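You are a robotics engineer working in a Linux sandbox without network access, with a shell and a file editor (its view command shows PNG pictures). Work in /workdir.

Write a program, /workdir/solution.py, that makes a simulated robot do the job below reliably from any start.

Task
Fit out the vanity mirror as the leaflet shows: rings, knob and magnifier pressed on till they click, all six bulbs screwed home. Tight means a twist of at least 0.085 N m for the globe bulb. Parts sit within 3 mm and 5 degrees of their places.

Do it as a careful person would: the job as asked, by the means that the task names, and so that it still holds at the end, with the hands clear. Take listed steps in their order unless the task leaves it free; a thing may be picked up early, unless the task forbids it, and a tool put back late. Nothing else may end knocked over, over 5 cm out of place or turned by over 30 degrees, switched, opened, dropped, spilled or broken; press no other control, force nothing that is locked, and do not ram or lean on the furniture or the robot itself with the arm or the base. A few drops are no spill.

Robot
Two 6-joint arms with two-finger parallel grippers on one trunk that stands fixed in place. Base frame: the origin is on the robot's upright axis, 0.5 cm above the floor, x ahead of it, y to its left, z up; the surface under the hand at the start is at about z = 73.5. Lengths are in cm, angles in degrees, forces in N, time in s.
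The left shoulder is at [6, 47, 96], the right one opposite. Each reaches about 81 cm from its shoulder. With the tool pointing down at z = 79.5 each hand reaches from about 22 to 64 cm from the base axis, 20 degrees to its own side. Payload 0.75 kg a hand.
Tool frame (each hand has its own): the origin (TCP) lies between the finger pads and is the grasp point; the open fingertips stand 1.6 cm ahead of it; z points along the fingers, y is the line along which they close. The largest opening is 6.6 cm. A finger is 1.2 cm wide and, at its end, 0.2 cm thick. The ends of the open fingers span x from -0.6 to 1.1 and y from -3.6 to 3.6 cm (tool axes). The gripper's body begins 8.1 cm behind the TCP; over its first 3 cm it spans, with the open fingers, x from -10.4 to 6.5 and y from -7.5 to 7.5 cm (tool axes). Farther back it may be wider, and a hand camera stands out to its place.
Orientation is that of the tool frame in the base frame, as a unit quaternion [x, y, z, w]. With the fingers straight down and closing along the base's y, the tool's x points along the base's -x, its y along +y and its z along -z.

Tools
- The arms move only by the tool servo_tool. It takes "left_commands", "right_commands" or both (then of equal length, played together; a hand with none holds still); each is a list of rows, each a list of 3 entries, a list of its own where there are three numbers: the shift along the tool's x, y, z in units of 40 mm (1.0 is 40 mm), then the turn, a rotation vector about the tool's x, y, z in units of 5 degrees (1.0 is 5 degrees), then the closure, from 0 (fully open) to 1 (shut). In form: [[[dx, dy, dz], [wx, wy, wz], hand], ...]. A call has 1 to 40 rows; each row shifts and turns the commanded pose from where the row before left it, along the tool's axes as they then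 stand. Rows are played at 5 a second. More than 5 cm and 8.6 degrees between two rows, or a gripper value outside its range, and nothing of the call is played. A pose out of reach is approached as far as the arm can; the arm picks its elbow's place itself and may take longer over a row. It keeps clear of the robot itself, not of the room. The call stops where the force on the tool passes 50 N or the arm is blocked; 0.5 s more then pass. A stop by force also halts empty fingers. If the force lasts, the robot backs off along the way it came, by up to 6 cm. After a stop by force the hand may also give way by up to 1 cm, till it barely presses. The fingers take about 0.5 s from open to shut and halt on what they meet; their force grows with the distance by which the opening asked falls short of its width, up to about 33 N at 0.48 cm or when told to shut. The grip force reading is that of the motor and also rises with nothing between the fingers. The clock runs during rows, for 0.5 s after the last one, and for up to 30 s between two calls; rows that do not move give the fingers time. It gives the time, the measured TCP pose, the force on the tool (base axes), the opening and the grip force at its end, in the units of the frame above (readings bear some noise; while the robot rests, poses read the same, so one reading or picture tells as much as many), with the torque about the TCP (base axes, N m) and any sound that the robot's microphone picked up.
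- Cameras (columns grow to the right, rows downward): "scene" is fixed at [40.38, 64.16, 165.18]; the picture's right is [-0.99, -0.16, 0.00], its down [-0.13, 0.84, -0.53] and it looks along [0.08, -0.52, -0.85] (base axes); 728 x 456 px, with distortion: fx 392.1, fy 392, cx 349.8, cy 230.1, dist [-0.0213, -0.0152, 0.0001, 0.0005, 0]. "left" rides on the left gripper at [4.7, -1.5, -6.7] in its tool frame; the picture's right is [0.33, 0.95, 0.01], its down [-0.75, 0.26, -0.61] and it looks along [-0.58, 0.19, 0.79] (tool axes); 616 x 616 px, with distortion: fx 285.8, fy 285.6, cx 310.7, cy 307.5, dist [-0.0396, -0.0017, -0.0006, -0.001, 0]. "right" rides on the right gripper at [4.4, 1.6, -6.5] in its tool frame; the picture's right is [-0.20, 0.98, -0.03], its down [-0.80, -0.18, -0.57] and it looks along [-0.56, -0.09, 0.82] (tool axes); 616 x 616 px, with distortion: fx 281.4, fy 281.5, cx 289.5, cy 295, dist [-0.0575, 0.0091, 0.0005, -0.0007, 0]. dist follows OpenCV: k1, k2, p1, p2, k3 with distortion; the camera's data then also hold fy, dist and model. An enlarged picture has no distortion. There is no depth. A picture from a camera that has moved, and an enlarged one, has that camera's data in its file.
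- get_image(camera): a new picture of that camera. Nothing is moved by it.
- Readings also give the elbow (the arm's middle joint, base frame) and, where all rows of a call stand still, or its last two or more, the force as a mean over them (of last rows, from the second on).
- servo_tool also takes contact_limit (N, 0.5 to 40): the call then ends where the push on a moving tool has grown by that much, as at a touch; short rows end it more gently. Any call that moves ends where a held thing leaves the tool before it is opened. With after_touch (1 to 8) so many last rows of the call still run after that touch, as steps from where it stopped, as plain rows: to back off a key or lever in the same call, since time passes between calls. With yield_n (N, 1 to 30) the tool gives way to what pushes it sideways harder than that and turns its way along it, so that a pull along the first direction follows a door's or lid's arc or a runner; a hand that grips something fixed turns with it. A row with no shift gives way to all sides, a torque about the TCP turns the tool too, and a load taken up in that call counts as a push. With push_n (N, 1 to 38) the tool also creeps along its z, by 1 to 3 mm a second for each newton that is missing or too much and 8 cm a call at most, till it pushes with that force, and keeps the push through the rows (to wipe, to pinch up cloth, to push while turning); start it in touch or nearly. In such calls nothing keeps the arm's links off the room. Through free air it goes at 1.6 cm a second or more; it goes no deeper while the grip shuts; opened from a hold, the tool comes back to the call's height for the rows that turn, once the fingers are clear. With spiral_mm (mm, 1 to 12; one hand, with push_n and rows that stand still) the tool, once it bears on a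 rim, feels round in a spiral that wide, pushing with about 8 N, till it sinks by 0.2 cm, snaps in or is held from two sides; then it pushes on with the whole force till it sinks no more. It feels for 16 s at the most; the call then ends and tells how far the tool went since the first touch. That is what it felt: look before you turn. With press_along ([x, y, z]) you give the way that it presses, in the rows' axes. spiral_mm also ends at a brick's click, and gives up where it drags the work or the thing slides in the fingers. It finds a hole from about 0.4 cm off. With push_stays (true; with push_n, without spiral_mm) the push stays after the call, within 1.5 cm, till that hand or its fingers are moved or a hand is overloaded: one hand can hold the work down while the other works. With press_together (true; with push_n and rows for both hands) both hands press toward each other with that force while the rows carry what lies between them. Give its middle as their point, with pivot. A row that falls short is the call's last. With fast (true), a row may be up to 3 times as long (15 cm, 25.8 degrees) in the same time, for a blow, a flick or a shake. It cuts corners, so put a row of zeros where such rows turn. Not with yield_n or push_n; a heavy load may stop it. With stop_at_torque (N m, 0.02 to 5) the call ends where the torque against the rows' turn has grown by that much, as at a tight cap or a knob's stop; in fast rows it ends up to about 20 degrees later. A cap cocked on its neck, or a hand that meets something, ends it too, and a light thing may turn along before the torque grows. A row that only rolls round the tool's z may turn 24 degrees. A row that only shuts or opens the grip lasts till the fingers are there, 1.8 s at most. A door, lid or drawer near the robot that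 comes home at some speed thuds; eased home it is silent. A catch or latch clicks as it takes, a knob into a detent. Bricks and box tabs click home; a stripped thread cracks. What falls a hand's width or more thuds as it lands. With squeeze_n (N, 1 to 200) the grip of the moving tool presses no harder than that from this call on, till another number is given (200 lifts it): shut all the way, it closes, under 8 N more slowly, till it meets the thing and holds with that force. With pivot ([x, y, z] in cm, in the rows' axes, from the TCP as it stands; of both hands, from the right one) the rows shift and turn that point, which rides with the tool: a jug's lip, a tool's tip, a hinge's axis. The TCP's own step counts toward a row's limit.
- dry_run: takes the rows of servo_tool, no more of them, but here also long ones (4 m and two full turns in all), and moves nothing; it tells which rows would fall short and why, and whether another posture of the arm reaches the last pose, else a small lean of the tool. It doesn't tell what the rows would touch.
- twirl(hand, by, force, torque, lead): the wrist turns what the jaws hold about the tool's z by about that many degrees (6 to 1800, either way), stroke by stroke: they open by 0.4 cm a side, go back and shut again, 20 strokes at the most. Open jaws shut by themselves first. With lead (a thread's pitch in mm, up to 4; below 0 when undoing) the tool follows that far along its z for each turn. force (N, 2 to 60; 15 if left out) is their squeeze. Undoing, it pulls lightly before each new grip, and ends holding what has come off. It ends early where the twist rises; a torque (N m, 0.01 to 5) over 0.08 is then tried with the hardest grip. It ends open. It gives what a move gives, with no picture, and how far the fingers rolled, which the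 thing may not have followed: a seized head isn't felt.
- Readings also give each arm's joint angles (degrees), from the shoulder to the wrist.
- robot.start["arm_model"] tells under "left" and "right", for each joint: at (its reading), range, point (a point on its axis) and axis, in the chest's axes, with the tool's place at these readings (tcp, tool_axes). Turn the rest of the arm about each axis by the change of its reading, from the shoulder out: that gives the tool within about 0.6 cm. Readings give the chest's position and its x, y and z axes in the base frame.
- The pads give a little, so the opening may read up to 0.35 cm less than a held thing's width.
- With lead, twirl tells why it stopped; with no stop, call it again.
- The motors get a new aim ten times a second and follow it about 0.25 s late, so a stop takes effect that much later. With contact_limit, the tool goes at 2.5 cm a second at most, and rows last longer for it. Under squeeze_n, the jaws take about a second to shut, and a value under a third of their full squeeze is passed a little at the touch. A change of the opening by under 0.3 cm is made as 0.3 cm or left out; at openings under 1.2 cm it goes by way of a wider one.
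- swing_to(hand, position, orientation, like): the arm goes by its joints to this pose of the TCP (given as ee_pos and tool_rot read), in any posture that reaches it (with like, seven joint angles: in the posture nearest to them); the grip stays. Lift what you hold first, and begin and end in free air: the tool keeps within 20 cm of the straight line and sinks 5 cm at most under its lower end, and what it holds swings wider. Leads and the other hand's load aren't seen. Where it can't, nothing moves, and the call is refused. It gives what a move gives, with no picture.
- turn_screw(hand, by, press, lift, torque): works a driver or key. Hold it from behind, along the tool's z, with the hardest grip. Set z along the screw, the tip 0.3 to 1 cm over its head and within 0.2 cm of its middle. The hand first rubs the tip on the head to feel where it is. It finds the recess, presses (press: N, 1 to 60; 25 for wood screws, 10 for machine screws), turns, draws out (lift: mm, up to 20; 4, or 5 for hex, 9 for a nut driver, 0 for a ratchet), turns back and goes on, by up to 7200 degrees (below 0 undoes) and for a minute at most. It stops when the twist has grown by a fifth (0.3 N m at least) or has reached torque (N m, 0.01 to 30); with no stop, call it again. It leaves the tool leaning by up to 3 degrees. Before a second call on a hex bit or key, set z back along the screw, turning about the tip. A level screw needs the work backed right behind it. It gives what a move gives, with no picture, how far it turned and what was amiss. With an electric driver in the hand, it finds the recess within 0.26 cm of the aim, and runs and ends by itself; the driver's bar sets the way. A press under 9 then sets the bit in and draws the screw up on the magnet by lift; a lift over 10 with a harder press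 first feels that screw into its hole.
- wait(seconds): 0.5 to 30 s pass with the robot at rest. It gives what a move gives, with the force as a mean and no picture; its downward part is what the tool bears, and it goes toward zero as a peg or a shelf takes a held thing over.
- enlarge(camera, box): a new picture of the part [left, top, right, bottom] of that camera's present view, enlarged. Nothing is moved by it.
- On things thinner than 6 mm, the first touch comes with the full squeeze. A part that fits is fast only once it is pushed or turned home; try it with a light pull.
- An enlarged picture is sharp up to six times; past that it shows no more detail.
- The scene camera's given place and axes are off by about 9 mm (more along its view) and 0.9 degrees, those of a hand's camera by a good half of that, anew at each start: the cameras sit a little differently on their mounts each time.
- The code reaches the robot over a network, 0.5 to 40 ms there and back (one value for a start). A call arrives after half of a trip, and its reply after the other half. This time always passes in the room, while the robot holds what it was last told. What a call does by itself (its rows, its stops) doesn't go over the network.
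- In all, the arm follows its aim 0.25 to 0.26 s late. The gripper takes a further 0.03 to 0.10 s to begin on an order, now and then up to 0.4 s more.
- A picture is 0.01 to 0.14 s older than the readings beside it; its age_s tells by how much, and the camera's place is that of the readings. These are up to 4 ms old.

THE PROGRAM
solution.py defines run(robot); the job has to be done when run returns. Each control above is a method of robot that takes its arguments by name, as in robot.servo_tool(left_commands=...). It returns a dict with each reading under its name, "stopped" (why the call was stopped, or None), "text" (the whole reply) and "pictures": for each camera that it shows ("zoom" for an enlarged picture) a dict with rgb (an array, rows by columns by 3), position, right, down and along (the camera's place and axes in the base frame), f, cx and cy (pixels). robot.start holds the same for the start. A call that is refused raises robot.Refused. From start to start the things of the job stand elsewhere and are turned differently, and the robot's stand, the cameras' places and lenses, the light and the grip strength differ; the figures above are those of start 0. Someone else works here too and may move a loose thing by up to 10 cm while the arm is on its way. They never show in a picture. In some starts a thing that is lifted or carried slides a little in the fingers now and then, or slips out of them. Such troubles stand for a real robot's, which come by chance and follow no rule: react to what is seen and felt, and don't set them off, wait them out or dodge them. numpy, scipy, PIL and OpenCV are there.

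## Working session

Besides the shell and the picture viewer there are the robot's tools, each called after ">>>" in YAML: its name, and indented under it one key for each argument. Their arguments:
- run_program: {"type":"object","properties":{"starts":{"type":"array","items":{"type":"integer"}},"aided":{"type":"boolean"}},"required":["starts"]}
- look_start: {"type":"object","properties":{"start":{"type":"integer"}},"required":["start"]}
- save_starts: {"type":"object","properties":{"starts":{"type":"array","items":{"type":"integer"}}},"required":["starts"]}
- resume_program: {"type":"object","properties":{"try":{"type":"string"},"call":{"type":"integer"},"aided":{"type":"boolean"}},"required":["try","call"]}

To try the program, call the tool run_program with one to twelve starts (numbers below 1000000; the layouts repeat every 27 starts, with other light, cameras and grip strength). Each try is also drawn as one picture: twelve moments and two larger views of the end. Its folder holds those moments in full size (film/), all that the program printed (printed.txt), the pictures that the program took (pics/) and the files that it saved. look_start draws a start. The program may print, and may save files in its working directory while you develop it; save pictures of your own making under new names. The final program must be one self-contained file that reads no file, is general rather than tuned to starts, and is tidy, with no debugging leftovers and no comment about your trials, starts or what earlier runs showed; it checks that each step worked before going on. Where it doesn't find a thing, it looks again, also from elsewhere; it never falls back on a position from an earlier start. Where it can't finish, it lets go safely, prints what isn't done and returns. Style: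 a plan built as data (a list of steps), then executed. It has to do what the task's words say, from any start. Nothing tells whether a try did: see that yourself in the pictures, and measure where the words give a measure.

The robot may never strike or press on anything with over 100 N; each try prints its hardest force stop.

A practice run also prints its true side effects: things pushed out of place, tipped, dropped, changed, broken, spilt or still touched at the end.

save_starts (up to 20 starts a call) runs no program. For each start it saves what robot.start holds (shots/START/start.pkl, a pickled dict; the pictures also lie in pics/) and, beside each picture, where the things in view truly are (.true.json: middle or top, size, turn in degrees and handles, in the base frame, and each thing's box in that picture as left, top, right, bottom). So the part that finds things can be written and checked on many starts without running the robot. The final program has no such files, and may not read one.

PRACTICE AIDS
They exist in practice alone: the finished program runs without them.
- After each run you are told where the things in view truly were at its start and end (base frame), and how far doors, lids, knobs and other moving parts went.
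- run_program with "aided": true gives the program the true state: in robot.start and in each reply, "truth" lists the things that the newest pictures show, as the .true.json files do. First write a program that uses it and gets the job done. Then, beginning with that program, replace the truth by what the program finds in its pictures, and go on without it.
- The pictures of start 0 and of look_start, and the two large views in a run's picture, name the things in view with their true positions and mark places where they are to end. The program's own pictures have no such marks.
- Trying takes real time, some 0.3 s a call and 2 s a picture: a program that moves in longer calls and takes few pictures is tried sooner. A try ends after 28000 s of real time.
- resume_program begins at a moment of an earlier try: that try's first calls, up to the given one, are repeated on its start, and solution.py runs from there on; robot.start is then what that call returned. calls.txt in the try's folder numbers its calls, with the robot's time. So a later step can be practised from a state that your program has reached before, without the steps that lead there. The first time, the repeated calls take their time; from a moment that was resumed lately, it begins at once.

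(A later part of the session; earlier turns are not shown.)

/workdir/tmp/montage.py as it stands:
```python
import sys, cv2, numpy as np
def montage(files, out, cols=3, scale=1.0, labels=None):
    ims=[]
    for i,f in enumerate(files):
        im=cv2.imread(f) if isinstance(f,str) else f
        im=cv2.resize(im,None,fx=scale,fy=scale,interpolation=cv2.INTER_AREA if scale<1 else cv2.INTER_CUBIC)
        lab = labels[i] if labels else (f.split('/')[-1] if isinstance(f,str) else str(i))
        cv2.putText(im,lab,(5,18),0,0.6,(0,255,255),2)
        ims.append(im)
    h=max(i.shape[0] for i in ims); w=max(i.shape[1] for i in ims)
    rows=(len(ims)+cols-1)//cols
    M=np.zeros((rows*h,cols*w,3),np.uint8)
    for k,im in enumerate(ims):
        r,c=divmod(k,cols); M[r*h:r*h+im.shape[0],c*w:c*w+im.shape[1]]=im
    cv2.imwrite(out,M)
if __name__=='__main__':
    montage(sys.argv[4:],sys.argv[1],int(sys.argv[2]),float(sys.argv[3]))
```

```bash
cd /workdir && cat src/a_base.py src/b_vision.py
```

```text
"""Fits out the vanity mirror: knob and magnifier, six trim rings, six bulbs.

Lengths are in cm, angles in degrees, forces in N. The hand cameras follow the mirror's edges to learn how
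far each arm truly is from its readings, and every part is measured in the fingers before it is put on.
"""
import math
from dataclasses import dataclass

import cv2
import numpy as np
from scipy.spatial.transform import Rotation

# ---------------------------------------------------------------- geometry

SIDE = {"left": -1.0, "right": 1.0}
UPPER_ARM, ELBOW_OFFSET, FOREARM, HAND = 30.585, 11.227, 30.0, 19.97
TOOL_AXES = np.array([[0.0, 0.0, 1.0], [0.0, 1.0, 0.0], [-1.0, 0.0, 0.0]])
X, Y, Z = np.eye(3)


class Trouble(Exception):
    """A step did not work as planned."""


def norm(v):
    return float(np.linalg.norm(v))


def unit(v):
    return np.asarray(v, float) / max(norm(v), 1e-9)


def flat(v):
    return np.array([v[0], v[1], 0.0])


def heading(v):
    return math.degrees(math.atan2(v[1], v[0]))


def wrap(angle):
    return (angle + 180.0) % 360.0 - 180.0


def angle_between(a, b):
    return math.degrees(math.acos(np.clip(unit(a) @ unit(b), -1.0, 1.0)))


def turn(vector):
    """Rotation matrix of a rotation vector in degrees."""
    return cv2.Rodrigues(np.radians(np.asarray(vector, float)))[0]


def turn_of(matrix):
    return Rotation.from_matrix(matrix).as_rotvec(degrees=True)


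def turn_between(a, b):
    return turn(unit(np.cross(a, b)) * angle_between(a, b))


@dataclass
class Pose:
    R: np.ndarray
    p: np.ndarray

    def __matmul__(self, other):
        return Pose(self.R @ other.R, self.R @ other.p + self.p)

    def __call__(self, points):
        return np.asarray(points, float) @ self.R.T + self.p

    def inverse(self):
        return Pose(self.R.T, -self.R.T @ self.p)

    def shifted(self, by):
        return Pose(self.R, self.p + by)

    def nudged(self, step):
        """Shifted by step[:3] and turned about its own origin by step[3:]."""
        return Pose(turn(step[3:]) @ self.R, self.p + step[:3])

    def step_to(self, other):
        return np.r_[other.p - self.p, turn_of(other.R @ self.R.T)]


def upright(position, yaw=0.0):
    return Pose(turn(Z * yaw), np.array(position, float))


def shoulder(hand):
    return np.array([6.0, -47.0 * SIDE[hand], 96.0])


def links(hand, q):
    """Tool pose, and a point on and the direction of each joint's axis."""
    s, root = SIDE[hand], shoulder(hand)
    waist = turn(Z * s * q[0])
    elbow = root + waist @ turn(Y * (q[1] + ELBOW_OFFSET)) @ (Z * UPPER_ARM)
    forearm = waist @ turn(Y * (q[1] + q[2] - 90.0))
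    wrist = elbow + forearm[:, 0] * FOREARM
    rolled = forearm @ turn(X * s * q[3])
    flange = rolled @ turn(Y * q[4]) @ turn(X * s * q[5])
    points = np.array([root, root, elbow, wrist, wrist, wrist])
    axes = np.array([s * Z, waist[:, 1], waist[:, 1], s * forearm[:, 0], rolled[:, 1], s * flange[:, 0]])
    return Pose(flange @ TOOL_AXES, wrist + flange[:, 0] * HAND), points, axes


def forward(hand, q):
    return links(hand, q)[0]


def jacobian(hand, q):
    """Tool shift and turn for one degree of each joint."""
    tool, points, axes = links(hand, q)
    return np.c_[np.radians(np.cross(axes, tool.p - points)), axes].T


def inverse(hand, tool):
    """Joint angles of a tool pose, with the wrist bent the positive way; None if out of reach."""
    s = SIDE[hand]
    wrist = tool.p - tool.R[:, 2] * HAND - shoulder(hand)
    span = norm(wrist)
    if not 12.0 < span < UPPER_ARM + FOREARM - 0.05:
        return None
    rise = math.degrees(math.asin(wrist[2] / span))
    upper = math.degrees(math.acos((UPPER_ARM ** 2 + span ** 2 - FOREARM ** 2) / (2 * UPPER_ARM * span)))
    fore = math.degrees(math.acos((FOREARM ** 2 + span ** 2 - UPPER_ARM ** 2) / (2 * FOREARM * span)))
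    lift, pitch = 90.0 - rise - upper - ELBOW_OFFSET, fore - rise
    rest = (turn(Z * heading(wrist)) @ turn(Y * pitch)).T @ tool.R @ TOOL_AXES.T
    bend = math.degrees(math.acos(np.clip(rest[0, 0], -1.0, 1.0)))
    roll = math.degrees(math.atan2(rest[1, 0], -rest[2, 0]))
    spin = math.degrees(math.atan2(rest[0, 1], rest[0, 2]))
    return np.array([s * heading(wrist), lift, pitch + 90.0 - lift, s * roll, bend, s * spin])


def leaning(position, toward, lean, roll=0.0):
    """A tool pose that points down and by `lean` toward the heading `toward`. With no roll about its z
    the fingers close level and the camera is on the under side."""
    return Pose(turn(Z * toward) @ turn(Y * (90.0 - lean)) @ TOOL_AXES @ turn(Z * roll), np.array(position, float))


def outward(hand, position):
    return heading(np.asarray(position) - shoulder(hand))


def radius(hand, position):
    return norm(flat(np.asarray(position) - shoulder(hand)))


# ---------------------------------------------------------------- pictures and edge fitting

GREY = np.array([0.33, 0.34, 0.33])
RED, GREEN, BLUE = np.eye(3)
ANY_CHANGE = np.zeros(3)


class View:
    """A picture with its lens and the pose of its camera."""

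    def __init__(self, picture, pose):
        self.pose = pose
        self.image = cv2.GaussianBlur(np.asarray(picture["rgb"], np.float32), (0, 0), 0.7)
        self.size = np.array(self.image.shape[1::-1])
        self.focal = np.array([picture["f"], picture.get("fy", picture["f"])], float)
        self.centre = np.array([picture["cx"], picture["cy"]], float)
        self.dist = np.array(picture.get("dist", np.zeros(5)), float)
        self.covered = np.zeros(self.image.shape[:2], np.uint8)

    def depth(self, points):
        return (np.asarray(points) - self.pose.p) @ self.pose.R[:, 2]

    def project(self, points):
        local = (np.asarray(points, float) - self.pose.p) @ self.pose.R
        xy = local[..., :2] / np.maximum(local[..., 2:], 1e-2)
        x, y = xy[..., 0], xy[..., 1]
        r2 = np.minimum(x * x + y * y, 3.5)
        k1, k2, p1, p2, k3 = self.dist
        radial = 1.0 + r2 * (k1 + r2 * (k2 + r2 * k3))
        cx, cy = np.clip(x, -2.0, 2.0), np.clip(y, -2.0, 2.0)
        bent = np.stack([x * radial + 2 * p1 * cx * cy + p2 * (r2 + 2 * cx * cx),
                         y * radial + 2 * p2 * cx * cy + p1 * (r2 + 2 * cy * cy)], -1)
        return np.clip(bent * self.focal + self.centre, -2e4, 2e4)

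    def pixels_per_cm(self, point):
        return self.focal[0] / max(self.depth(point), 1.0)

    def sample(self, uv, image=None):
        uv = np.asarray(uv, np.float32)
        image = self.image if image is None else image
        count = uv.size // 2
        grid = np.zeros((count // 1000 + 1, 1000, 2), np.float32)
        grid.reshape(-1, 2)[:count] = uv.reshape(-1, 2)
        values = cv2.remap(image, grid, None, cv2.INTER_LINEAR, borderMode=cv2.BORDER_REPLICATE)
        return values.reshape(-1, *image.shape[2:])[:count].reshape(uv.shape[:-1] + image.shape[2:])

    def shows(self, uv):
        """Which pixels lie in the picture and are not marked as covered."""
        inside = np.all((uv > 4.0) & (uv < self.size - 5.0), axis=-1)
        return inside & (self.sample(uv, self.covered) == 0)

    def cover(self, points, margin=3):
        """Marks the convex body around these points as hiding what lies behind it."""
        points = np.asarray(points)
        points = points[self.depth(points) > 0.3]
        if len(points) >= 3:
            hull = cv2.convexHull(np.round(self.project(points)).astype(np.int32))
            cv2.fillConvexPoly(self.covered, hull, 255)
            cv2.polylines(self.covered, [hull], True, 255, 2 * margin + 1)


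@dataclass
class Contour:
    """Points of a body's edge with their normals in the picture. Along the normal the mix of colours
    `channel` rises; with ANY_CHANGE the colour only has to differ."""
    points: np.ndarray
    normals: np.ndarray
    channel: np.ndarray
    weight: float = 1.0

    def only(self, chosen):
        return Contour(self.points[chosen], self.normals[chosen], self.channel, self.weight)


def circle(radius, height, count=48):
    angles = np.linspace(0.0, 2.0 * np.pi, count, endpoint=False)
    return np.c_[radius * np.cos(angles), radius * np.sin(angles), np.full(count, height)]


def lathe(*profile, count=48):
    return np.concatenate([circle(radius, height, count) for radius, height in profile])


def segment(start, end, count):
    return np.asarray(start) + np.linspace(0.0, 1.0, count)[:, None] * (np.asarray(end) - start)


def outline(view, pose, points, channel, weight=1.0):
    """The contour around the convex hull of these points, as the view sees it."""
    world = pose(points)
    uv = view.project(world)
    if view.depth(world).min() < 1.0 or np.any(uv.max(0) < 0) or np.any(uv.min(0) > view.size):
        return []
    hull = cv2.convexHull(uv.astype(np.float32), returnPoints=False)[:, 0]
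    after = np.roll(hull, -1)
    sides = uv[after] - uv[hull]
    lengths = np.linalg.norm(sides, axis=1) + 1e-9
    ends = np.cumsum(lengths)
    count = int(np.clip(ends[-1] / 4.0, 16, 72))
    along = (np.arange(count) + 0.5) * ends[-1] / count
    k = np.searchsorted(ends, along)
    share = ((ends[k] - along) / lengths[k])[:, None]
    chosen = points[hull[k]] * share + points[after[k]] * (1.0 - share)
    normals = np.c_[sides[k, 1], -sides[k, 0]] / lengths[k, None]
    normals *= np.sign(np.sum(normals * (uv[hull[k]] - uv.mean(0))))
    return [Contour(chosen, normals, channel, weight)]


def curve(view, pose, points, outward, channel, weight=1.0):
    """The contour along a row of points, its normals on the side of `outward`."""
    world = pose(points)
    uv = view.project(world)
    tangent = np.gradient(uv, axis=0)
    normals = np.c_[tangent[:, 1], -tangent[:, 0]]
    normals /= np.linalg.norm(normals, axis=1, keepdims=True) + 1e-9
    beside = view.project(pose(points + 0.05 * np.asarray(outward))) - uv
    normals *= np.sign(np.sum(normals * beside, axis=1))[:, None]
    ahead = view.depth(world) > 1.0
    return [Contour(points[ahead], normals[ahead], channel, weight)]


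def rim(view, pose, radius, height, channel, weight=1.0, facing=-1.0):
    """The contour of a circle about the body's axis; only where it is turned to the eye by over `facing`."""
    points = circle(radius, height, 40)
    points = np.r_[points[-1:], points, points[:1]]
    eye = unit(flat(pose.inverse()(view.pose.p)))
    return [c.only(c.points @ eye >= facing * radius) for c in curve(view, pose, points, points * [1, 1, 0], channel, weight)]


def gather(view, pose, contours):
    """Joins contours into arrays, leaving out the points that the view does not show."""
    contours = contours or [Contour(np.zeros((0, 3)), np.zeros((0, 2)), GREY)]
    counts = [len(c.points) for c in contours]
    columns = [np.concatenate([c.points for c in contours]), np.concatenate([c.normals for c in contours])]
    columns += [np.repeat([getattr(c, name) for c in contours], counts, axis=0) for name in ("channel", "weight")]
    shown = view.shows(view.project(pose(columns[0])))
    return [column[shown] for column in columns]


def rise_of(steps, channel):
    """How much each step of colour counts as the edge that its channel asks for."""
    return np.where(channel.any(-1), np.sum(steps * channel, -1), 0.58 * np.linalg.norm(steps, axis=-1))


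def find_edges(view, uv, normals, channel, reach):
    """For each point, how far along its normal the best edge lies, and whether there is one."""
    offsets = np.arange(-reach - 1.0, reach + 1.01, 0.5)
    colours = view.sample(uv[:, None] + offsets[:, None] * normals[:, None])
    rise = rise_of(colours[:, 2:] - colours[:, :-2], channel[:, None])
    offsets = offsets[1:-1]
    peak = (rise[:, 1:-1] >= rise[:, :-2]) & (rise[:, 1:-1] >= rise[:, 2:])
    merit = np.sqrt(np.maximum(rise[:, 1:-1], 0.0)) * peak * np.exp(-0.5 * (offsets[1:-1] / reach) ** 2)
    k, rows = merit.argmax(1) + 1, np.arange(len(uv))
    before, top, after = rise[rows, k - 1], rise[rows, k], rise[rows, k + 1]
    fine = np.clip((before - after) / np.minimum(before - 2.0 * top + after, -1e-6), -1.0, 1.0)
    return offsets[k] + 0.25 * fine, (top > 2.5) & peak[rows, k - 1]


def contrast(view, shape, pose, shifts, gap=2.0):
    """How well the shape's contours match the picture, for each of many small shifts of its pose."""
    points, normals, channel, weight = gather(view, pose, shape(view, pose))
    if len(points) < 8:
        return np.zeros(len(shifts))
    keep = np.linspace(0, len(points) - 1, min(len(points), 160)).astype(int)
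    uv = view.project(pose(points[keep])[None] + shifts[:, None])
    step = view.sample(uv + gap * normals[keep]) - view.sample(uv - gap * normals[keep])
    rise = rise_of(step, channel[keep]) * np.where(channel[keep].any(-1), 1.0, 0.5)
    return (np.tanh(rise / 25.0) * view.shows(uv)) @ weight[keep] / weight[keep].sum()


def best_shift(view, shape, pose, axes, span, gap=2.0, depths=(0.0,)):
    """The pose, shifted along two axes by up to `span` and along the view by one of `depths`, where the
    contours match best."""
    scale = view.pixels_per_cm(pose.p)
    marks = np.linspace(-span, span, 2 * int(np.clip(span * scale / gap, 1, 16)) + 1)
    shifts = np.stack(np.meshgrid(marks, marks), -1).reshape(-1, 2) @ np.asarray(axes)
    shifts = np.concatenate([shifts + depth * unit(pose.p - view.pose.p) for depth in depths])
    gap = max(gap, (marks[1] - marks[0]) * scale)
    return pose.shifted(shifts[contrast(view, shape, pose, shifts, gap).argmax()])


@dataclass
class Fit:
    pose: Pose
    covariance: np.ndarray
    support: float
    matches: int


def fit_pose(view, shape, prior, covariance, reaches=(6, 4, 3, 2), start=None):
    """The pose near `prior` at which the contours of shape(view, pose) lie on the picture's edges."""
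    stiffness = np.linalg.inv(covariance)
    step = np.zeros(6) if start is None else prior.step_to(start)
    for reach in reaches:
        pose = prior.nudged(step)
        points, normals, channel, weight = gather(view, pose, shape(view, pose))
        if len(points) < 8:
            return Fit(prior, covariance, 0.0, 0)
        uv = view.project(pose(points))
        offsets, found = find_edges(view, uv, normals, channel, reach)
        edges = uv + offsets[:, None] * normals

        def misses(trial):
            return np.sum((view.project(prior.nudged(trial)(points)) - edges) * normals, axis=1)

        slopes = np.array([misses(step + 1e-3 * e) - misses(step) for e in np.eye(6)]).T * 1e3
        for scale in (0.5 * reach, 0.35 * reach, 0.25 * reach):
            miss = misses(step)
            trust = found * weight / 0.8 ** 2 / (1.0 + (miss / scale) ** 2) ** 2
            information = slopes.T @ (slopes * trust[:, None]) + stiffness
            step = step - np.linalg.solve(information, slopes.T @ (trust * miss) + stiffness @ step)
    on_edge = found & (np.abs(misses(step)) < 0.5 * reaches[-1])
    support = float(on_edge @ weight / weight.sum())
    return Fit(prior.nudged(step), np.linalg.inv(information), support, int(on_edge.sum()))


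def spread(*deviations):
    return np.diag(np.square(np.concatenate([np.atleast_1d(d) for d in deviations]).astype(float)))
```

```bash
cd /workdir && cat src/c_shapes.py src/d_calibration.py src/e_arm.py
```

```text
# ---------------------------------------------------------------- shapes

FULL_OPENING, TIP_AHEAD = 6.6, 1.6

# The mirror's frame lies in the middle of its top face; the pegs are on the side of negative y.
PLATE_HALF, PLATE_HEIGHT, PLATE_ROUNDING = (15.0, 13.5), 2.6, 0.4
GLASS_X, GLASS_Y = 8.3, (-6.4, 12.2)
SOCKETS = [np.array([x, y, 0.0]) for x in (-11.6, 11.6) for y in (-8.0, 0.5, 9.0)]
SOCKET_RADIUS, SOCKET_HEIGHT = 1.0, 1.6
THICK_PEG, THIN_PEG, PEG_HEIGHT = np.array([-3.5, -10.0, 0.0]), np.array([4.0, -10.0, 0.0]), 1.0
SOCKET_BODY = lathe((SOCKET_RADIUS, 0.0), (SOCKET_RADIUS, SOCKET_HEIGHT))


def finger_corners(sign, opening):
    """The two corners of a fingertip, and the way their edges run for each cm toward the wrist."""
    face = sign * opening / 2.0
    near, far = np.array([0.945, face + sign * 0.02, TIP_AHEAD]), np.array([-0.095, face, TIP_AHEAD])
    return near, far, np.array([0.192, sign * 0.46, -1.0]), np.array([-0.341, sign * 0.09, -1.0])


def open_fingers(view, tool):
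    contours = []
    for sign in (-1.0, 1.0):
        near, far, near_edge, far_edge = finger_corners(sign, FULL_OPENING)
        inside = np.array([0.0, sign * 3.9, 0.5])
        for points in (segment(near + 0.35 * near_edge, near + 2.6 * near_edge, 14),
                       segment(far + 0.35 * far_edge, far + 3.1 * far_edge, 14),
                       segment(0.65 * near + 0.35 * far, 0.12 * near + 0.88 * far, 6)):
            contours += curve(view, tool, points, points - inside, GREY)
    return contours


def cover_fingers(view, tool, opening):
    for sign in (-1.0, 1.0):
        near, far, near_edge, far_edge = finger_corners(sign, opening)
        back = np.linspace(0.0, 9.0, 10)[:, None]
        view.cover(tool(np.r_[near + back * near_edge, far + back * far_edge]))
        knuckle = [[x, near[1] + sign * y, z] for x, y, z in
                   ((1.8, 0.3, -2.0), (1.9, 2.6, -2.0), (1.0, 4.2, -2.2), (2.4, 0.3, -6.0), (2.4, 4.0, -6.0),
                    (-2.5, 4.5, -6.0), (-2.5, 0.8, -6.0))]
        view.cover(tool(knuckle))


def plate_contours(view, pose):
    """The plate's rounded rim and the edges of its glass."""
    eye = pose.inverse()(view.pose.p)
    contours = []
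    for axis, other in ((0, 1), (1, 0)):
        for sign in (-1.0, 1.0):
            outward, along = sign * np.eye(3)[axis], np.eye(3)[other]
            facing = eye @ outward > PLATE_HALF[axis]
            height = 0.6 - PLATE_HEIGHT if facing else -PLATE_ROUNDING
            core = outward * (PLATE_HALF[axis] - PLATE_ROUNDING) + Z * height
            grazing = unit(np.cross(along, eye - core))
            grazing *= np.sign(grazing @ outward)
            reach = along * (PLATE_HALF[other] - 1.0)
            points = segment(core - reach, core + reach, 36) + PLATE_ROUNDING * grazing
            contours += curve(view, pose, points, grazing, -RED, 0.2 if facing else 0.7)
    corners = np.array([[x, y, 0.0] for x, y in ((-GLASS_X, GLASS_Y[0]), (GLASS_X, GLASS_Y[0]),
                                                 (GLASS_X, GLASS_Y[1]), (-GLASS_X, GLASS_Y[1]))])
    for start, end in zip(corners, np.roll(corners, -1, axis=0)):
        points = segment(start, end, 26)[1:-1]
        contours += curve(view, pose, points, np.cross(unit(end - start), Z), ANY_CHANGE, 0.5)
    return contours


def bare_mirror(view, pose):
    contours = plate_contours(view, pose)
    for socket in SOCKETS:
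        contours += outline(view, pose, SOCKET_BODY + socket, BLUE)
    return contours


def ring_contours(view, pose):
    return (outline(view, pose, lathe((1.9, 1.0), (1.6, 1.3)), ANY_CHANGE) + rim(view, pose, 1.03, 1.3, ANY_CHANGE)
            + rim(view, pose, 1.6, 1.3, ANY_CHANGE, 0.5, facing=0.0))


def knob_contours(view, pose):
    return (outline(view, pose, lathe((1.3, 0.0), (1.3, 1.65), (1.15, 1.8)), GREEN)
            + rim(view, pose, 1.15, 1.8, ANY_CHANGE, 0.2, facing=0.3))


def magnifier_contours(view, pose):
    return (outline(view, pose, lathe((2.7, 0.0), (2.7, 1.38), (2.58, 1.5)), GREEN)
            + rim(view, pose, 2.46, 1.5, ANY_CHANGE, 0.5))


# A bulb's frame lies in the middle of its globe, with the thread along negative z.
GLOBE_RADIUS, BULB_TIP = 1.99, np.array([0.0, 0.0, -4.5])
NECK, THREAD = ((1.12, -1.65), (0.85, -2.6)), ((0.67, -2.6), (0.67, -4.1), (0.3, -4.5))


def globe_contours(view, pose, channel=ANY_CHANGE):
    eye = pose.inverse()(view.pose.p)
    share = min(GLOBE_RADIUS / norm(eye), 0.9)
    points = GLOBE_RADIUS * circle(math.sqrt(1.0 - share ** 2), share, 48) @ turn_between(Z, eye).T
    points = np.r_[points[-1:], points, points[:1]]
    return [c.only(c.points[:, 2] > -1.45) for c in curve(view, pose, points, points, channel)]


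def base_contours(view, pose):
    """The outlines of a bulb's neck and thread, where the globe doesn't hide them."""
    eye = pose.inverse()(view.pose.p)

    def beside_globe(points):
        rays = points - eye
        return np.linalg.norm(np.cross(rays, eye), axis=1) > (GLOBE_RADIUS + 0.1) * np.linalg.norm(rays, axis=1)

    contours = [c.only(beside_globe(c.points) & (c.points[:, 2] < -1.7))
                for c in outline(view, pose, lathe(*NECK), ANY_CHANGE)]
    return contours + [c.only(beside_globe(c.points) & (c.points[:, 2] < -3.0))
                       for c in outline(view, pose, lathe(*THREAD), ANY_CHANGE, 0.3)]


def bulb_contours(view, pose):
    return globe_contours(view, pose) + base_contours(view, pose)


@dataclass(frozen=True)
class Kind:
    name: str
    radius: float
    height: float
    contours: object


RING = Kind("ring", 1.9, 1.3, ring_contours)
KNOB = Kind("knob", 1.3, 1.8, knob_contours)
MAGNIFIER = Kind("magnifier", 2.7, 1.5, magnifier_contours)
BULB = Kind("bulb", GLOBE_RADIUS, 4.0, bulb_contours)


# ---------------------------------------------------------------- calibration

class Calibration:
    """A Kalman filter over the mirror's place and over what each arm's readings miss: the joints' zero
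    points, their sag, and how the tool and the shoulder sit."""

    ARM_SPREAD = [2.0] * 6 + [0.3] * 4 + [0.1] * 3 + [0.4] * 3 + [0.4] * 3 + [0.3] * 3
    SLOTS = {"left": slice(0, 22), "right": slice(22, 44), "mirror": slice(44, 48)}
    VIEW_NOISE = spread([0.025] * 3, [0.07] * 3)

    def __init__(self):
        self.state = np.zeros(48)
        self.covariance = spread(self.ARM_SPREAD, self.ARM_SPREAD, np.ones(4))

    def joint_errors(self, hand, q, state):
        values = state[self.SLOTS[hand]]
        lift, pitch, roll, bend = np.radians([q[1] + ELBOW_OFFSET, q[1] + q[2] - 90.0, q[3], q[4]])
        hand_out = math.cos(pitch) * math.cos(bend) - math.sin(pitch) * math.sin(bend) * math.cos(roll)
        elbow_load = math.cos(pitch) + 0.4 * hand_out
        loads = [0.6 * (math.sin(lift) + elbow_load), elbow_load, math.cos(pitch) * math.sin(roll) * math.sin(bend),
                 math.cos(pitch) * math.cos(bend) * math.cos(roll) - math.sin(pitch) * math.sin(bend)]
        return values[:6] + np.r_[0.0, values[6:10] * loads, 0.0]

    def mountings(self, hand, state):
        """How the tool sits on the wrist, and the arm on the trunk."""
        values = state[self.SLOTS[hand]]
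        root, tilt = shoulder(hand), turn(values[19:22])
        return Pose(turn(values[13:16]), values[10:13]), Pose(tilt, root + values[16:19] - tilt @ root)

    def tool(self, hand, q, state=None):
        """Where the tool truly is at these joint readings."""
        state = self.state if state is None else state
        tool, base = self.mountings(hand, state)
        return base @ forward(hand, q + self.joint_errors(hand, q, state)) @ tool

    def joints(self, hand, pose):
        """The joint readings at which the tool truly has this pose; None if out of reach."""
        tool, base = self.mountings(hand, self.state)
        q = inverse(hand, base.inverse() @ pose @ tool.inverse())
        return None if q is None else q - self.joint_errors(hand, q, self.state)

    def mirror(self, state=None):
        values = (self.state if state is None else state)[self.SLOTS["mirror"]]
        return upright(values[:3], values[3])

    def place_mirror(self, pose, deviations):
        slots = self.SLOTS["mirror"]
        self.state[slots] = np.r_[pose.p, heading(pose.R[:, 0])]
        self.covariance[slots, :] = self.covariance[:, slots] = 0.0
        self.covariance[slots, slots] = spread(deviations)

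    def loosen_mirror(self, shift, yaw):
        slots = self.SLOTS["mirror"]
        self.covariance[slots, slots] += spread(shift, shift, 0.0, yaw)

    def slopes(self, hand, q):
        """How the mirror, as seen from the tool, moves with each value of the state."""
        tool, mirror = self.tool(hand, q), self.mirror()
        return np.array([mirror.step_to(tool @ self.tool(hand, q, nudged).inverse() @ self.mirror(nudged))
                         for nudged in self.state + 1e-3 * np.eye(48)]).T * 1e3

    def expectation(self, hand, q):
        """The covariance of the mirror's pose in a picture taken at these readings."""
        slopes = self.slopes(hand, q)
        return slopes @ self.covariance @ slopes.T + self.view_noise(hand, q)

    def view_noise(self, hand, q):
        lever = np.eye(6)
        lever[:3, 3:] = np.radians(np.cross(np.eye(3), self.mirror().p - self.tool(hand, q).p)).T
        return lever @ self.VIEW_NOISE @ lever.T

    def learn(self, hand, q, fit):
        """Takes in a fit of the mirror to a picture whose camera was placed by the present state."""
        seen = self.tool(hand, q).inverse() @ fit.pose
        noise, before = 4.0 * fit.covariance + self.view_noise(hand, q), self.state.copy()
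        for _ in range(2):
            slopes = self.slopes(hand, q)
            miss = self.mirror().step_to(self.tool(hand, q) @ seen) + slopes @ (self.state - before)
            gain = np.linalg.solve(slopes @ self.covariance @ slopes.T + noise, slopes @ self.covariance).T
            self.state = before + gain @ miss
        self.covariance = self.covariance - gain @ slopes @ self.covariance
        self.covariance = 0.5 * (self.covariance + self.covariance.T)


# ---------------------------------------------------------------- arms

LOWEST = np.array([-170.0, -100.0, 21.0, -160.0, 10.0, -171.0])
HIGHEST = np.array([170.0, 69.5, 150.0, 160.0, 121.0, 171.0])
HOME = np.array([15.0, -10.0, 90.0, 0.0, 85.0, 0.0])


def refined(hand, q, tool, turn_spread):
    """Joint readings made finer by a reading of the tool's pose."""
    weights = 1.0 / np.square([0.01] * 3 + [turn_spread] * 3)
    slopes, stiffness = jacobian(hand, q), np.eye(6) / 0.04 ** 2
    pull = slopes.T * weights
    return q + np.linalg.solve(pull @ slopes + stiffness, pull @ forward(hand, q).step_to(tool))


def camera_pose(picture):
    left, _, right = np.linalg.svd(np.array([picture["right"], picture["down"], picture["along"]], float).T)
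    return Pose(left @ right, np.array(picture["position"], float))


class Arm:
    """One arm, led along paths of joint angles. A soft joint trails its command by its friction, so each
    joint's command leads it by as much as it was last found to need in that direction."""

    STIFFNESS = np.array([4.9, 4.9, 4.0, 2.0, 2.0, 1.0])
    USUAL_LEADS = np.array([[0.15, -0.2, 0.0, 0.2, 0.2, 0.1], [-0.15, -2.2, -0.65, -0.2, -0.35, -0.1]])
    NEGLIGIBLE = np.array([0.015, 0.015, 0.025, 0.05, 0.05, 0.1])

    def __init__(self, robot, hand, calibration):
        self.robot, self.hand, self.calibration = robot, hand, calibration
        self.closure = 0.0
        self.read(robot.start)
        self.q = np.delete(robot.start["arm_model"][hand]["at"], 2).astype(float)
        self.command, self.way, self.leads = self.q.copy(), -np.ones(6), self.USUAL_LEADS.copy()
        self.given_mount = forward(hand, self.q).inverse() @ camera_pose(robot.start["pictures"][hand])
        self.mount = self.given_mount

    def read(self, reply):
        def reading(name):
            return np.array(reply[f"{self.hand}_{name}"], float)

        tool = Pose(Rotation.from_quat(reading("tool_rot")).as_matrix(), reading("ee_pos"))
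        self.q = refined(self.hand, np.delete(reading("joint angles"), 2), tool, 0.05)
        self.force = reading("mean force" if f"{self.hand}_mean force" in reply else "wrist_force")
        self.torque, self.opening = reading("torque"), float(reading("grip_width"))
        self.stopped, self.text = reply.get("stopped"), reply.get("text", "")

    @property
    def pose(self):
        return self.calibration.tool(self.hand, self.q)

    def joints(self, pose):
        """Joint readings for a true tool pose; None outside the range that the arm works well in."""
        q = self.calibration.joints(self.hand, pose)
        return q if q is not None and np.all(q >= LOWEST) and np.all(q <= HIGHEST) else None

    def jump(self, goal):
        """Swings to these joint readings by the robot's own means, which also makes its command known."""
        tool = forward(self.hand, goal)
        self.read(self.robot.swing_to(hand=self.hand, position=list(tool.p), like=list(np.insert(goal, 2, 0.0)),
                                      orientation=list(Rotation.from_matrix(tool.R).as_quat())))
        self.command = np.array(goal, float)

    def send(self, commands, **options):
        """Plays commanded joint angles, one row for each; a step too long for a row is split."""
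        rows, ends, before = [], [], self.command
        for command in commands:
            step = forward(self.hand, before).step_to(forward(self.hand, command))
            pieces = int(max(norm(step[:3]) / 4.5, norm(step[3:]) / 7.8)) + 1
            for end in segment(before, command, pieces + 1)[1:]:
                shift = forward(self.hand, before).inverse() @ forward(self.hand, end)
                rows.append([list(shift.p / 4.0), list(turn_of(shift.R) / 5.0), self.closure])
                ends.append(end)
                before = end
        for first in range(0, len(rows), 40):
            self.read(self.robot.servo_tool(**{f"{self.hand}_commands": rows[first:first + 40]}, **options))
            self.command = ends[first:first + 40][-1]
            if self.stopped:
                self.command = self.q.copy()
                return False
        return True

    def lead(self):
        return np.where(self.way > 0.0, self.leads[0], self.leads[1])

    def follow(self, path, free=True, **options):
        """Moves through these joint readings and tells whether it got through unstopped. In free air it
        learns the leads."""
        start, reached, command, commands = self.q, self.q, self.command, []
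        for q in path:
            moving = (np.abs(q - reached) > self.NEGLIGIBLE) | (self.way * (q - reached) > 0.0) & (reached != start)
            self.way = np.where(moving, np.sign(q - reached), self.way)
            reached = np.where(moving, q, reached)
            command = np.where(moving, reached + self.lead(), command)
            commands.append(command)
        if not self.send(commands, **options):
            return False
        if free:
            slid = self.way * (self.q - start) > 0.3
            self.leads += slid * (self.command - self.q - self.lead()) * np.where(self.way == [[1.0], [-1.0]], 0.6, 0.2)
        return True

    def swing(self, goal, pace=3.5):
        """Moves by the joints to these readings, easing out at the end."""
        step = self.pose.step_to(self.calibration.tool(self.hand, goal))
        count = int(max(norm(step[:3]) / pace, np.abs(goal - self.q).max() / 7.0)) + 1
        shares = np.r_[np.arange(1, count) / count, 1.0 - 0.3 / count, 1.0, 1.0]
        if not self.follow(self.q + shares[:, None] * (goal - self.q)):
            raise Trouble(f"the {self.hand} arm was stopped: {self.stopped}")

    def line(self, goal, pace):
        """The joint readings along the straight way to a pose."""
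        start = self.pose
        step = start.step_to(goal)
        count = int(max(norm(step[:3]) / pace, norm(step[3:]) / 5.0)) + 1
        shares = np.r_[np.arange(1, count) / count, 1.0 - 0.5 / count, 1.0 - 0.2 / count, 1.0, 1.0]
        path = [self.calibration.joints(self.hand, start.nudged(share * step)) for share in shares]
        if any(q is None for q in path):
            raise Trouble(f"the {self.hand} arm cannot reach that far")
        return path

    def glide(self, goal, pace=1.5):
        if not self.follow(self.line(goal, pace)):
            raise Trouble(f"the {self.hand} arm was stopped: {self.stopped}")

    def grip(self, opening, squeeze=None, rows=4):
        self.closure = float(np.clip(1.0 - opening / FULL_OPENING, 0.0, 1.0))
        self.send([self.command] * rows, **({} if squeeze is None else {"squeeze_n": squeeze}))

    def look(self, box=None):
        """A picture from the hand's camera, or an enlarged part of it, with the fingers marked."""
        if box is None:
            picture = self.robot.get_image(camera=self.hand)["pictures"][self.hand]
        else:
            picture = self.robot.enlarge(camera=self.hand, box=box)["pictures"]["zoom"]
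        self.q = refined(self.hand, self.q, camera_pose(picture) @ self.given_mount.inverse(), 0.02)
        view = View(picture, self.pose @ self.mount)
        cover_fingers(view, self.pose, self.opening)
        return view

    def find_mount(self, views):
        """Learns from the open fingers' outline how the camera truly sits on the hand."""
        view, tool = views[0], upright(np.zeros(3))
        view.image = np.max([other.image for other in views], axis=0)
        view.pose, view.covered = self.given_mount, np.zeros_like(view.covered)
        start = best_shift(view, open_fingers, tool, view.pose.R.T[:2], 1.3, 3.0, np.arange(-1.8, 1.9, 0.3))
        fit = fit_pose(view, open_fingers, tool, spread([0.6] * 3, [0.3] * 3), (12, 8, 5, 3, 2), start)
        self.mount = fit.pose.inverse() @ self.given_mount
        return fit.support
```

```bash
cd /workdir && cat exp/dev.py exp/help.py tmp/lib.py tmp/r1.py
```

```text
import pickle, time, traceback
np.set_printoptions(precision=2,suppress=True,linewidth=200)
LOG=[]
class Spy:
    def __init__(s,robot,keep=True): s.robot=robot; s.start=robot.start; s.Refused=robot.Refused; s.n=0; s.truth=robot.start.get('truth'); s.keep=keep; LOG.append(dict(call='start',r=robot.start))
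    def __getattr__(s,name):
        def f(**kw):
            r=getattr(s.robot,name)(**kw); s.n+=1; s.last=r
            if r.get('truth'): s.truth=r['truth']
            LOG.append(dict(call=name,n=s.n,kw={k:v for k,v in kw.items() if not k.endswith('commands')},r={k:v for k,v in r.items() if s.keep or k!='pictures'})); return r
        return f
def note(tag,**kw): LOG.append(dict(call='note',tag=tag,**{k:(v.copy() if hasattr(v,'copy') else v) for k,v in kw.items()}))
def things(T,name): return [t for t in T if t['name']==name]
def run(robot):
    try: main(Spy(robot))
    except Exception: traceback.print_exc(file=__import__('sys').stdout)
    pickle.dump(LOG,open('log.pkl','wb'))
_send=Arm.send
def send(s,commands,**o):
    q0=s.q.copy(); r=_send(s,commands,**o); note('send',hand=s.hand,c=s.command,q0=q0,q=s.q,f=s.force,t=s.torque,way=s.way,w=s.opening,stopped=s.stopped); return r
Arm.send=send
PAD=np.array([0.35,0,1.1])
def see(a,C,wide=False,view=None,hide=None):
    v=view or a.look(); M=C.mirror(); E=C.expectation(a.hand,a.q); wide=wide or np.sqrt(E[0,0]+E[1,1])>.3
    if hide is not None: v.cover(hide)
    st=best_shift(v,bare_mirror,M,[X,Y],2.5,3) if wide else M
    f=fit_pose(v,bare_mirror,M,E*9,(14,10,8,6,4,3,2,2) if wide else (5,3,2,2),st); g=a.pose
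    e=g.step_to(M@f.pose.inverse()@g)
    if f.support>.5: C.learn(a.hand,a.q,f); v.pose=a.pose@a.mount
    return v,f.support,e
def setup(robot,hands=('left','right')):
    C=Calibration(); A={h:Arm(robot,h,C) for h in SIDE}
    m=things(robot.start['truth'],'vanity mirror')[0]; C.place_mirror(upright(np.add(m['centre'],[0,0,.5]),m['yaw']),[.02,.02,.02,.5])
    for a in A.values(): a.jump(HOME)
    for h in hands:
        a=A[h]; c=C.mirror().p; V=[];Q=[]
        for back,z,lean,roll in((10,17,10,0),(14,12,0,50),(14,12,0,-50),(8,10,30,0)):
            p=c+Z*z-back*unit(flat(c-shoulder(h))); a.swing(a.joints(leaning(p,outward(h,p),lean,roll))); V.append(a.look()); Q.append(a.q)
        import copy
        print('mount',a.find_mount([copy.copy(v) for v in V]))
        for v,q in zip(V,Q):
            q0=a.q; a.q=q; v.pose=a.pose@a.mount; v.covered[:]=0; cover_fingers(v,a.pose,6.6); print(see(a,C,view=v)[1:]); a.q=q0
        a.swing(HOME)
    return C,A
def zoom(a,p,rad,v):
    u=v.project(p); s=max(52,rad*v.pixels_per_cm(p)); return a.look([int(x) for x in np.clip([u[0]-s,u[1]-s,u[0]+s,u[1]+s],0,616)])
def shot(v,kind,pose,name):
    im=np.clip(v.image[...,::-1],0,255).astype(np.uint8).copy(); im[...,0][v.covered>0]+=40
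    for u in v.project(pose(gather(v,pose,kind.contours(v,pose))[0])): cv2.circle(im,(int(u[0]+.5),int(u[1]+.5)),1,(0,0,255),-1)
    cv2.imwrite(name+'.jpg',im)
def find(a,kind,P,span=1.0,name=None):
    v=a.look(); st=best_shift(v,kind.contours,P,[X,Y],span,2)
    f=fit_pose(v,kind.contours,P,spread([2,2,.1],[.1]*3),(4,3,2,2),st)
    if name: shot(v,kind,f.pose,name)
    return f
def holding(R,point): return Pose(R,np.asarray(point)-R@PAD)
def travel(a,P,h=8):
    up=a.pose.shifted(Z*max(0,P.p[2]+h-a.pose.p[2])); a.glide(up,3); a.swing(a.joints(P.shifted(Z*h)))
def report(a,tag,P=None,point=PAD):
    snd=[l for l in a.text.split('\n') if not l.startswith(('t:','left','right','chest'))]
    print(tag,'err',None if P is None else a.pose(point)-P(point),'F',a.force,'T',a.torque,'w',a.opening,a.stopped or '',snd or '')

GLOBE=np.array([.35,0,.3])
def bulbpose(t):
    R=turn(Z*(t['yaw']-90))@turn(Y*t['tilt']); return Pose(R,np.array(t['centre'])+1.25*R[:,2])
def near(robot,p): 
    T=things(robot.truth,'globe bulb'); t=min(T,key=lambda t:norm(bulbpose(t).p-p)); return t
def brief(t): return t['centre'],t['yaw'],t['tilt']
import sys,pickle,glob,json,os,time; sys.path.insert(0,'/workdir/tmp')
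for f in sorted(glob.glob('/workdir/src/*.py')): exec(compile(open(f).read(),f,'exec'))
np.set_printoptions(precision=2,suppress=True,linewidth=200)
from montage import montage
def campose(pic):
    u,_,vt=np.linalg.svd(np.array([pic['right'],pic['down'],pic['along']],float).T); return Pose(u@vt,np.array(pic['position'],float))
def bgr(v): return np.clip(v.image[...,::-1],0,255).astype(np.uint8).copy()
def dots(im,uv,c=(0,0,255),r=1):
    for u in np.reshape(uv,(-1,2)): cv2.circle(im,(int(u[0]*16),int(u[1]*16)),int(r*16),c,-1,cv2.LINE_AA,4)
def drawfit(im,v,shape,pose,c=(0,0,255),r=1): dots(im,v.project(pose(gather(v,pose,shape(v,pose))[0])),c,r)
import json,glob,os
for f in('a_base','b_vision','c_shapes'): exec(open(f'src/{f}.py').read())
np.set_printoptions(precision=0,suppress=True,linewidth=200)
def truth(n):
    T=[]
    for f in glob.glob(f'shots/{n}/pics/*.true.json')+glob.glob(f'shots/{n}/*.true.json'):
        d=json.load(open(f)); d=d if isinstance(d,list) else d.get('things',d)
        for t in d:
            if not any(t['name']==u['name'] and norm(np.subtract(t.get('centre',t.get('top')),u.get('centre',u.get('top'))))<.5 for u in T): T.append(t)
    return T
if __name__=='__main__':
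  def r(h,p): return norm(flat(np.array(p)-shoulder(h)))
  for n in range(27):
    T=truth(n); m=[t for t in T if t['name']=='vanity mirror']
    if not m: continue
    M=upright(m[0]['centre'],m[0]['yaw'])
    S=[M(s) for s in SOCKETS]
    print(n,np.array(m[0]['centre'][:2]),round(m[0]['yaw']),'sock',' '.join(f"{r('left',s):.0f}/{r('right',s):.0f}" for s in S),'peg',' '.join(f"{r('left',M(s)):.0f}/{r('right',M(s)):.0f}" for s in(THICK_PEG,THIN_PEG)),
      'small',np.array([f([r('right',t['centre']) for t in T if t['name'] in('trim ring','dimmer knob','magnifying mirror')] or [0]) for f in(min,max)]),'bulb',np.sort([r('left',t['centre']) for t in T if t['name']=='globe bulb']))
```

```bash
cd /workdir && cat exp/e10.py exp/e7.py; ls shots/25 shots/25/pics; cat shots/25/pics/*scene*.true.json | head -c 2500
```

```text
def main(robot):
    T=robot.start['truth']; C,A=setup(robot,('left',)); a=A['left']; tz=C.mirror().p[2]-PLATE_HEIGHT
    hold=lambda R,p: Pose(R,p-R@GLOBE)
    for n,(xy,seat,aside,L2) in enumerate((([42.7,39.7,75],SOCKETS[2],35,25),([30.5,21.8,75],SOCKETS[0],-50,0))):
        P=bulbpose(near(robot,np.array(xy))) if n else bulbpose(min(things(T,'globe bulb'),key=lambda t:norm(np.subtract(t['centre'],xy))))
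        for k in range(2):
            R=leaning(P.p,heading(-P.R[:,2]),38,180).R
            if a.joints(hold(R,P.p)) is None: R=turn(Z*-15)@R
            print('q',a.joints(hold(R,P.p)))
            travel(a,hold(R,P.p),8); a.glide(hold(R,P.p).shifted(Z*4)); v=a.look(); P=bulbpose(near(robot,P.p))
        v=zoom(a,P.p,5,v); st=best_shift(v,BULB.contours,P,[X,Y],.4,4)
        f=fit_pose(v,BULB.contours,P,spread([.3]*3,[6]*3),(10,8,6,4,3),st); shot(v,BULB,f.pose,f'find{n}'); print(f.support,f.pose.p-P.p,angle_between(f.pose.R[:,2],Z),angle_between(P.R[:,2],Z),angle_between(f.pose.R[:,2],P.R[:,2])); P=f.pose; G=hold(R,P.p)
        a.glide(G,1); report(a,'at',G,GLOBE); a.grip(0,12,7); report(a,'shut',G,GLOBE); held=a.pose.inverse()@P; held.p[1]=0
        a.glide(G.shifted(Z*9),1.5)
        S=C.mirror()(seat); L=angle_between(-held.R[:,2],Z); R=leaning(S,outward('left',S)+aside,L).R; R=turn_between(R@held.R[:,2],Z)@R; tip=held(BULB_TIP)
        def at(h): return Pose(R,C.mirror()(seat)+Z*h-R@tip)
        print('L',L,a.joints(at(1)))
        for k in range(2):
            if k: a.glide(a.pose.shifted(Z*6),3); a.swing(a.joints(at(9))); a.glide(at(3.6))
            v0=a.look(); t=near(robot,a.pose(GLOBE)); H=a.pose@held; v=zoom(a,H([0,0,-1]),4,v0); f=fit_pose(v,BULB.contours,H,spread([.15]*3,[4]*3),(14,10,8,5,4,3))
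            print('in hand',f.support,H.step_to(f.pose),'tip err',f.pose(BULB_TIP)-bulbpose(t)(BULB_TIP),'ang',angle_between(f.pose.R[:,2],bulbpose(t).R[:,2]),brief(t),np.sqrt(np.diag(f.covariance))); shot(v,BULB,f.pose,f'hand{n}{k}'); held=a.pose.inverse()@f.pose
            R=turn_between(R@held.R[:,2],Z)@R; tip=held(BULB_TIP)
        v,s,e=see(a,C,view=v0,hide=(a.pose@held)(lathe((2,-2),(2,2),(.8,-4.5)))); print('mirror',s,e)
        a.glide(at(1.9),1); report(a,'over',at(0),tip); a.look(); print(brief(near(robot,S)))
        for h in np.arange(1.4,0,-.3):
            a.send([a.joints(at(h))+a.lead()]*3); report(a,f'h{h:.2f}',at(0),tip)
            if a.force[2]>7 or a.stopped: break
        a.look(); print(brief(near(robot,S)))
        a.grip(5.2); a.look(); print('open',brief(near(robot,S)))
        span=50 if L2 else 150
        def pose(az,h): S=C.mirror()(seat); return hold(leaning(S,outward('left',S)+(az if L2 else 0),L2,0 if L2 else -az).R,S+Z*h)
        h=5.45; a.glide(a.pose.shifted(Z*4),2); a.swing(a.joints(pose(span,h+4))); a.glide(pose(span,h))
        for k in range(14):
            e0=a.pose(GLOBE)-pose(span,h)(GLOBE); a.grip(0,12,6); e1=a.pose(GLOBE)-pose(span,h)(GLOBE); h1=max(4.57,h-.282*2*span/360); N=int(2*span/6)
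            path=[a.joints(pose(span-2*span*s,h+(h1-h)*s)) for s in np.linspace(0,1,N+1)[1:]]
            if k==1:
                for j in range(0,N,4): a.follow(path[j:j+4],free=False); print('     mid',a.pose(GLOBE)-pose(0,h)(GLOBE),a.force,a.torque)
            else: a.follow(path,free=False)
            h=h1; tq=a.torque.copy(); f=a.force.copy(); e2=a.pose(GLOBE)-pose(-span,h)(GLOBE); a.grip(5.2,None,3); a.look(); print(k,e0,e1,e2,f,tq,a.torque[2],brief(near(robot,S)))
            if tq[2]>.25 and h<4.7: break
            a.follow([a.joints(pose(-span+2*span*s,h)) for s in np.r_[np.linspace(0,1,N+1)[1:],1]])
        a.glide(a.pose.shifted(Z*7),2); a.grip(6.6); a.look()
    a.swing(HOME); a.look()
def main(robot):
    T=robot.start['truth']; C,A=setup(robot,('right',)); a=A['right']; tz=C.mirror().p[2]-PLATE_HEIGHT
    rings=sorted(things(T,'trim ring'),key=lambda t:radius('right',t['centre']))
    jobs=[(KNOB,things(T,'dimmer knob')[0],THIN_PEG,1.0),(MAGNIFIER,things(T,'magnifying mirror')[0],THICK_PEG,1.0),(RING,rings[0],SOCKETS[3],1.6),(RING,rings[1],SOCKETS[4],1.6)]
    for n,(kind,t,seat,top) in enumerate(jobs):
        P=upright([*t['centre'][:2],tz]); R=leaning(P.p,outward('right',P.p),0).R
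        travel(a,holding(R,P.p+Z*.8),7); f=find(a,kind,P,1.,f'find{n}'); 
        if f.support<.6:
            t=min(things(robot.truth,t['name']),key=lambda u:norm(np.subtract(u['centre'],t['centre']))); P=upright([*t['centre'][:2],tz]); travel(a,holding(R,P.p+Z*.8),7); f=find(a,kind,P,1.,f'find{n}')
        print(kind.name,f.support,f.pose.p-P.p); P=f.pose
        G=holding(R,P.p+Z*.8); a.glide(G.shifted(Z*3)); f=find(a,kind,P,.3); print(f.support,f.pose.p-P.p); P=f.pose; G=holding(R,P.p+Z*.8)
        a.glide(G,1); report(a,'at',G); a.grip(0,200); report(a,'shut',G); held=a.pose.inverse()@P; held.p[1]=0
        a.glide(G.shifted(Z*7),2)
        v=a.look(); H=a.pose@held; f=fit_pose(v,kind.contours,H,spread([.15]*3,[1.5]*3),(8,5,3,2,2)); print('in hand',f.support,H.step_to(f.pose),np.sqrt(np.diag(f.covariance))); shot(v,kind,f.pose,f'hand{n}'); held=a.pose.inverse()@f.pose
        S=C.mirror()(seat); R=leaning(S,outward('right',S),0).R; R=turn_between(R@held.R[:,2],Z)@R
        def at(h): return Pose(R,C.mirror()(seat)+Z*h-R@held.p)
        travel(a,at(top),5); a.glide(at(top+2)); v,s,e=see(a,C,hide=(a.pose@held)(lathe((kind.radius,0),(kind.radius,kind.height)))); print('mirror',s,e)
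        for k in range(2):
            a.glide(at(top+.25),1); report(a,'practice',at(top+.25),held.p); a.glide(at(top+2.2))
        a.follow(a.line(at(top-.4),1),free=False); report(a,'in',at(0),held.p)
        for h in np.r_[np.arange(top-.7,0,-.3),np.arange(0,-1.6,-.2)]:
            a.follow([a.joints(at(h))]*3,free=False) if False else a.send([a.joints(at(h))+a.lead()]*3); report(a,f'h{h:.1f}',at(0),held.p)
            if a.force[2]>33 or 'click' in a.text or a.stopped: break
        if n==0: print(a.text)
        a.send([a.q+a.lead()]*2); a.grip(6.6); a.glide(a.pose.shifted(Z*6),2); a.look()
    a.swing(HOME); a.look()
shots/25:
pics
start.pkl

shots/25/pics:
000_left.json
000_left.png
000_left.true.json
000_right.json
000_right.png
000_right.true.json
000_scene.json
000_scene.png
000_scene.true.json
{"time_s": 0.0, "things": [{"name": "vanity mirror", "centre": [40.4, -5.3, 75.5], "size": [30.0, 27.0, 4.2], "yaw": -96.0, "tilt": 0, "foot_top_z": [73.4, 77.6], "box": [330, 176, 483, 286]}, {"name": "trim ring", "centre": [28.5, -30.4, 74.1], "size": [3.8, 3.6, 1.3], "yaw": -8.0, "tilt": 0, "foot_top_z": [73.4, 74.7], "box": [466, 174, 482, 185]}, {"name": "trim ring", "centre": [44.3, -31.1, 74.1], "size": [3.8, 3.6, 1.3], "yaw": -152.0, "tilt": 0, "foot_top_z": [73.4, 74.7], "box": [410, 164, 423, 175]}, {"name": "trim ring", "centre": [67.8, -24.5, 74.1], "size": [3.8, 3.6, 1.3], "yaw": 77.0, "tilt": 0, "foot_top_z": [73.4, 74.7], "box": [321, 163, 335, 173]}, {"name": "trim ring", "centre": [52.9, -34.0, 74.1], "size": [3.8, 3.6, 1.3], "yaw": 2.0, "tilt": 0, "foot_top_z": [73.4, 74.7], "box": [382, 154, 395, 164]}, {"name": "trim ring", "centre": [48.5, -38.6, 74.1], "size": [3.8, 3.6, 1.3], "yaw": 32.0, "tilt": 0, "foot_top_z": [73.4, 74.7], "box": [400, 149, 414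, 159]}, {"name": "trim ring", "centre": [56.1, -25.2, 74.1], "size": [3.8, 3.6, 1.3], "yaw": -147.0, "tilt": 0, "foot_top_z": [73.4, 74.7], "box": [362, 168, 376, 179]}, {"name": "globe bulb", "centre": [30.5, 21.8, 75.1], "size": [4.0, 3.8, 6.5], "yaw": -148.0, "tilt": 80, "foot_top_z": [72.6, 77.5], "box": [425, 309, 449, 338]}, {"name": "globe bulb", "centre": [46.2, 28.3, 77.2], "size": [4.0, 3.8, 6.5], "yaw": -1.0, "tilt": 0, "foot_top_z": [73.9, 80.4], "box": [327, 305, 350, 331]}, {"name": "globe bulb", "centre": [73.0, 31.3, 75.1], "size": [4.0, 3.8, 6.5], "yaw": -53.0, "tilt": 80, "foot_top_z": [72.6, 77.5], "box": [178, 294, 215, 317]}, {"name": "globe bulb", "centre": [62.6, 13.6, 75.0], "size": [4.0, 3.8, 6.5], "yaw": -45.0, "tilt": 72, "foot_top_z": [72.1, 77.8], "box": [273, 245, 302, 268]}, {"name": "globe bulb", "centre": [42.7, 39.7, 75.1], "size": [4.0, 3.8, 6.5], "yaw": 76.0, "tilt": 80, "foot_top_z": [72.6, 77.5], "box": [317, 372, 356, 404]}, {"name": "globe bulb", "centre": [51.2, 14.4, 75.1], "size": [4.0, 3.8, 6.5], "yaw": -117.0, "tilt": 80, "foot_top_z": [72.6, 77.5], "box": [326, 264, 353, 284]}, {"name": "dimmer knob", "centre": [34.2, -48.3, 74.3], "size": [2.6, 2.6, 1.8], "yaw": -93.0, "tilt": 0, "foot_top_z": [73.4, 75.2], "box": [458, 142, 466, 150]}, {"name": "magnifying mirror", "centre": [55.7, -41.7, 74.2], "size": [5.4, 5.4, 1.5], "yaw": 21.0, "tilt": 0, "foot_top_z": [73.4, 74.9], "box": [377, 139, 395, 152]}, {"name": "bulb rack", "centre": [46.6, 24.
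```

```bash
cd /workdir && cat tmp/montage.py; python - <<'E'
import sys; sys.path.insert(0,'tmp')
from montage import montage
montage([f'shots/{n}/pics/000_scene.png' for n in (0,3,8,12,15,21)],'tmp/m0.png',2,1.0)
E
```

```text
import sys, cv2, numpy as np
def montage(files, out, cols=3, scale=1.0, labels=None):
    ims=[]
    for i,f in enumerate(files):
        im=cv2.imread(f) if isinstance(f,str) else f
        im=cv2.resize(im,None,fx=scale,fy=scale,interpolation=cv2.INTER_AREA if scale<1 else cv2.INTER_CUBIC)
        lab = labels[i] if labels else (f.split('/')[-1] if isinstance(f,str) else str(i))
        cv2.putText(im,lab,(5,18),0,0.6,(0,255,255),2)
        ims.append(im)
    h=max(i.shape[0] for i in ims); w=max(i.shape[1] for i in ims)
    rows=(len(ims)+cols-1)//cols
    M=np.zeros((rows*h,cols*w,3),np.uint8)
    for k,im in enumerate(ims):
        r,c=divmod(k,cols); M[r*h:r*h+im.shape[0],c*w:c*w+im.shape[1]]=im
    cv2.imwrite(out,M)
if __name__=='__main__':
    montage(sys.argv[4:],sys.argv[1],int(sys.argv[2]),float(sys.argv[3]))
```

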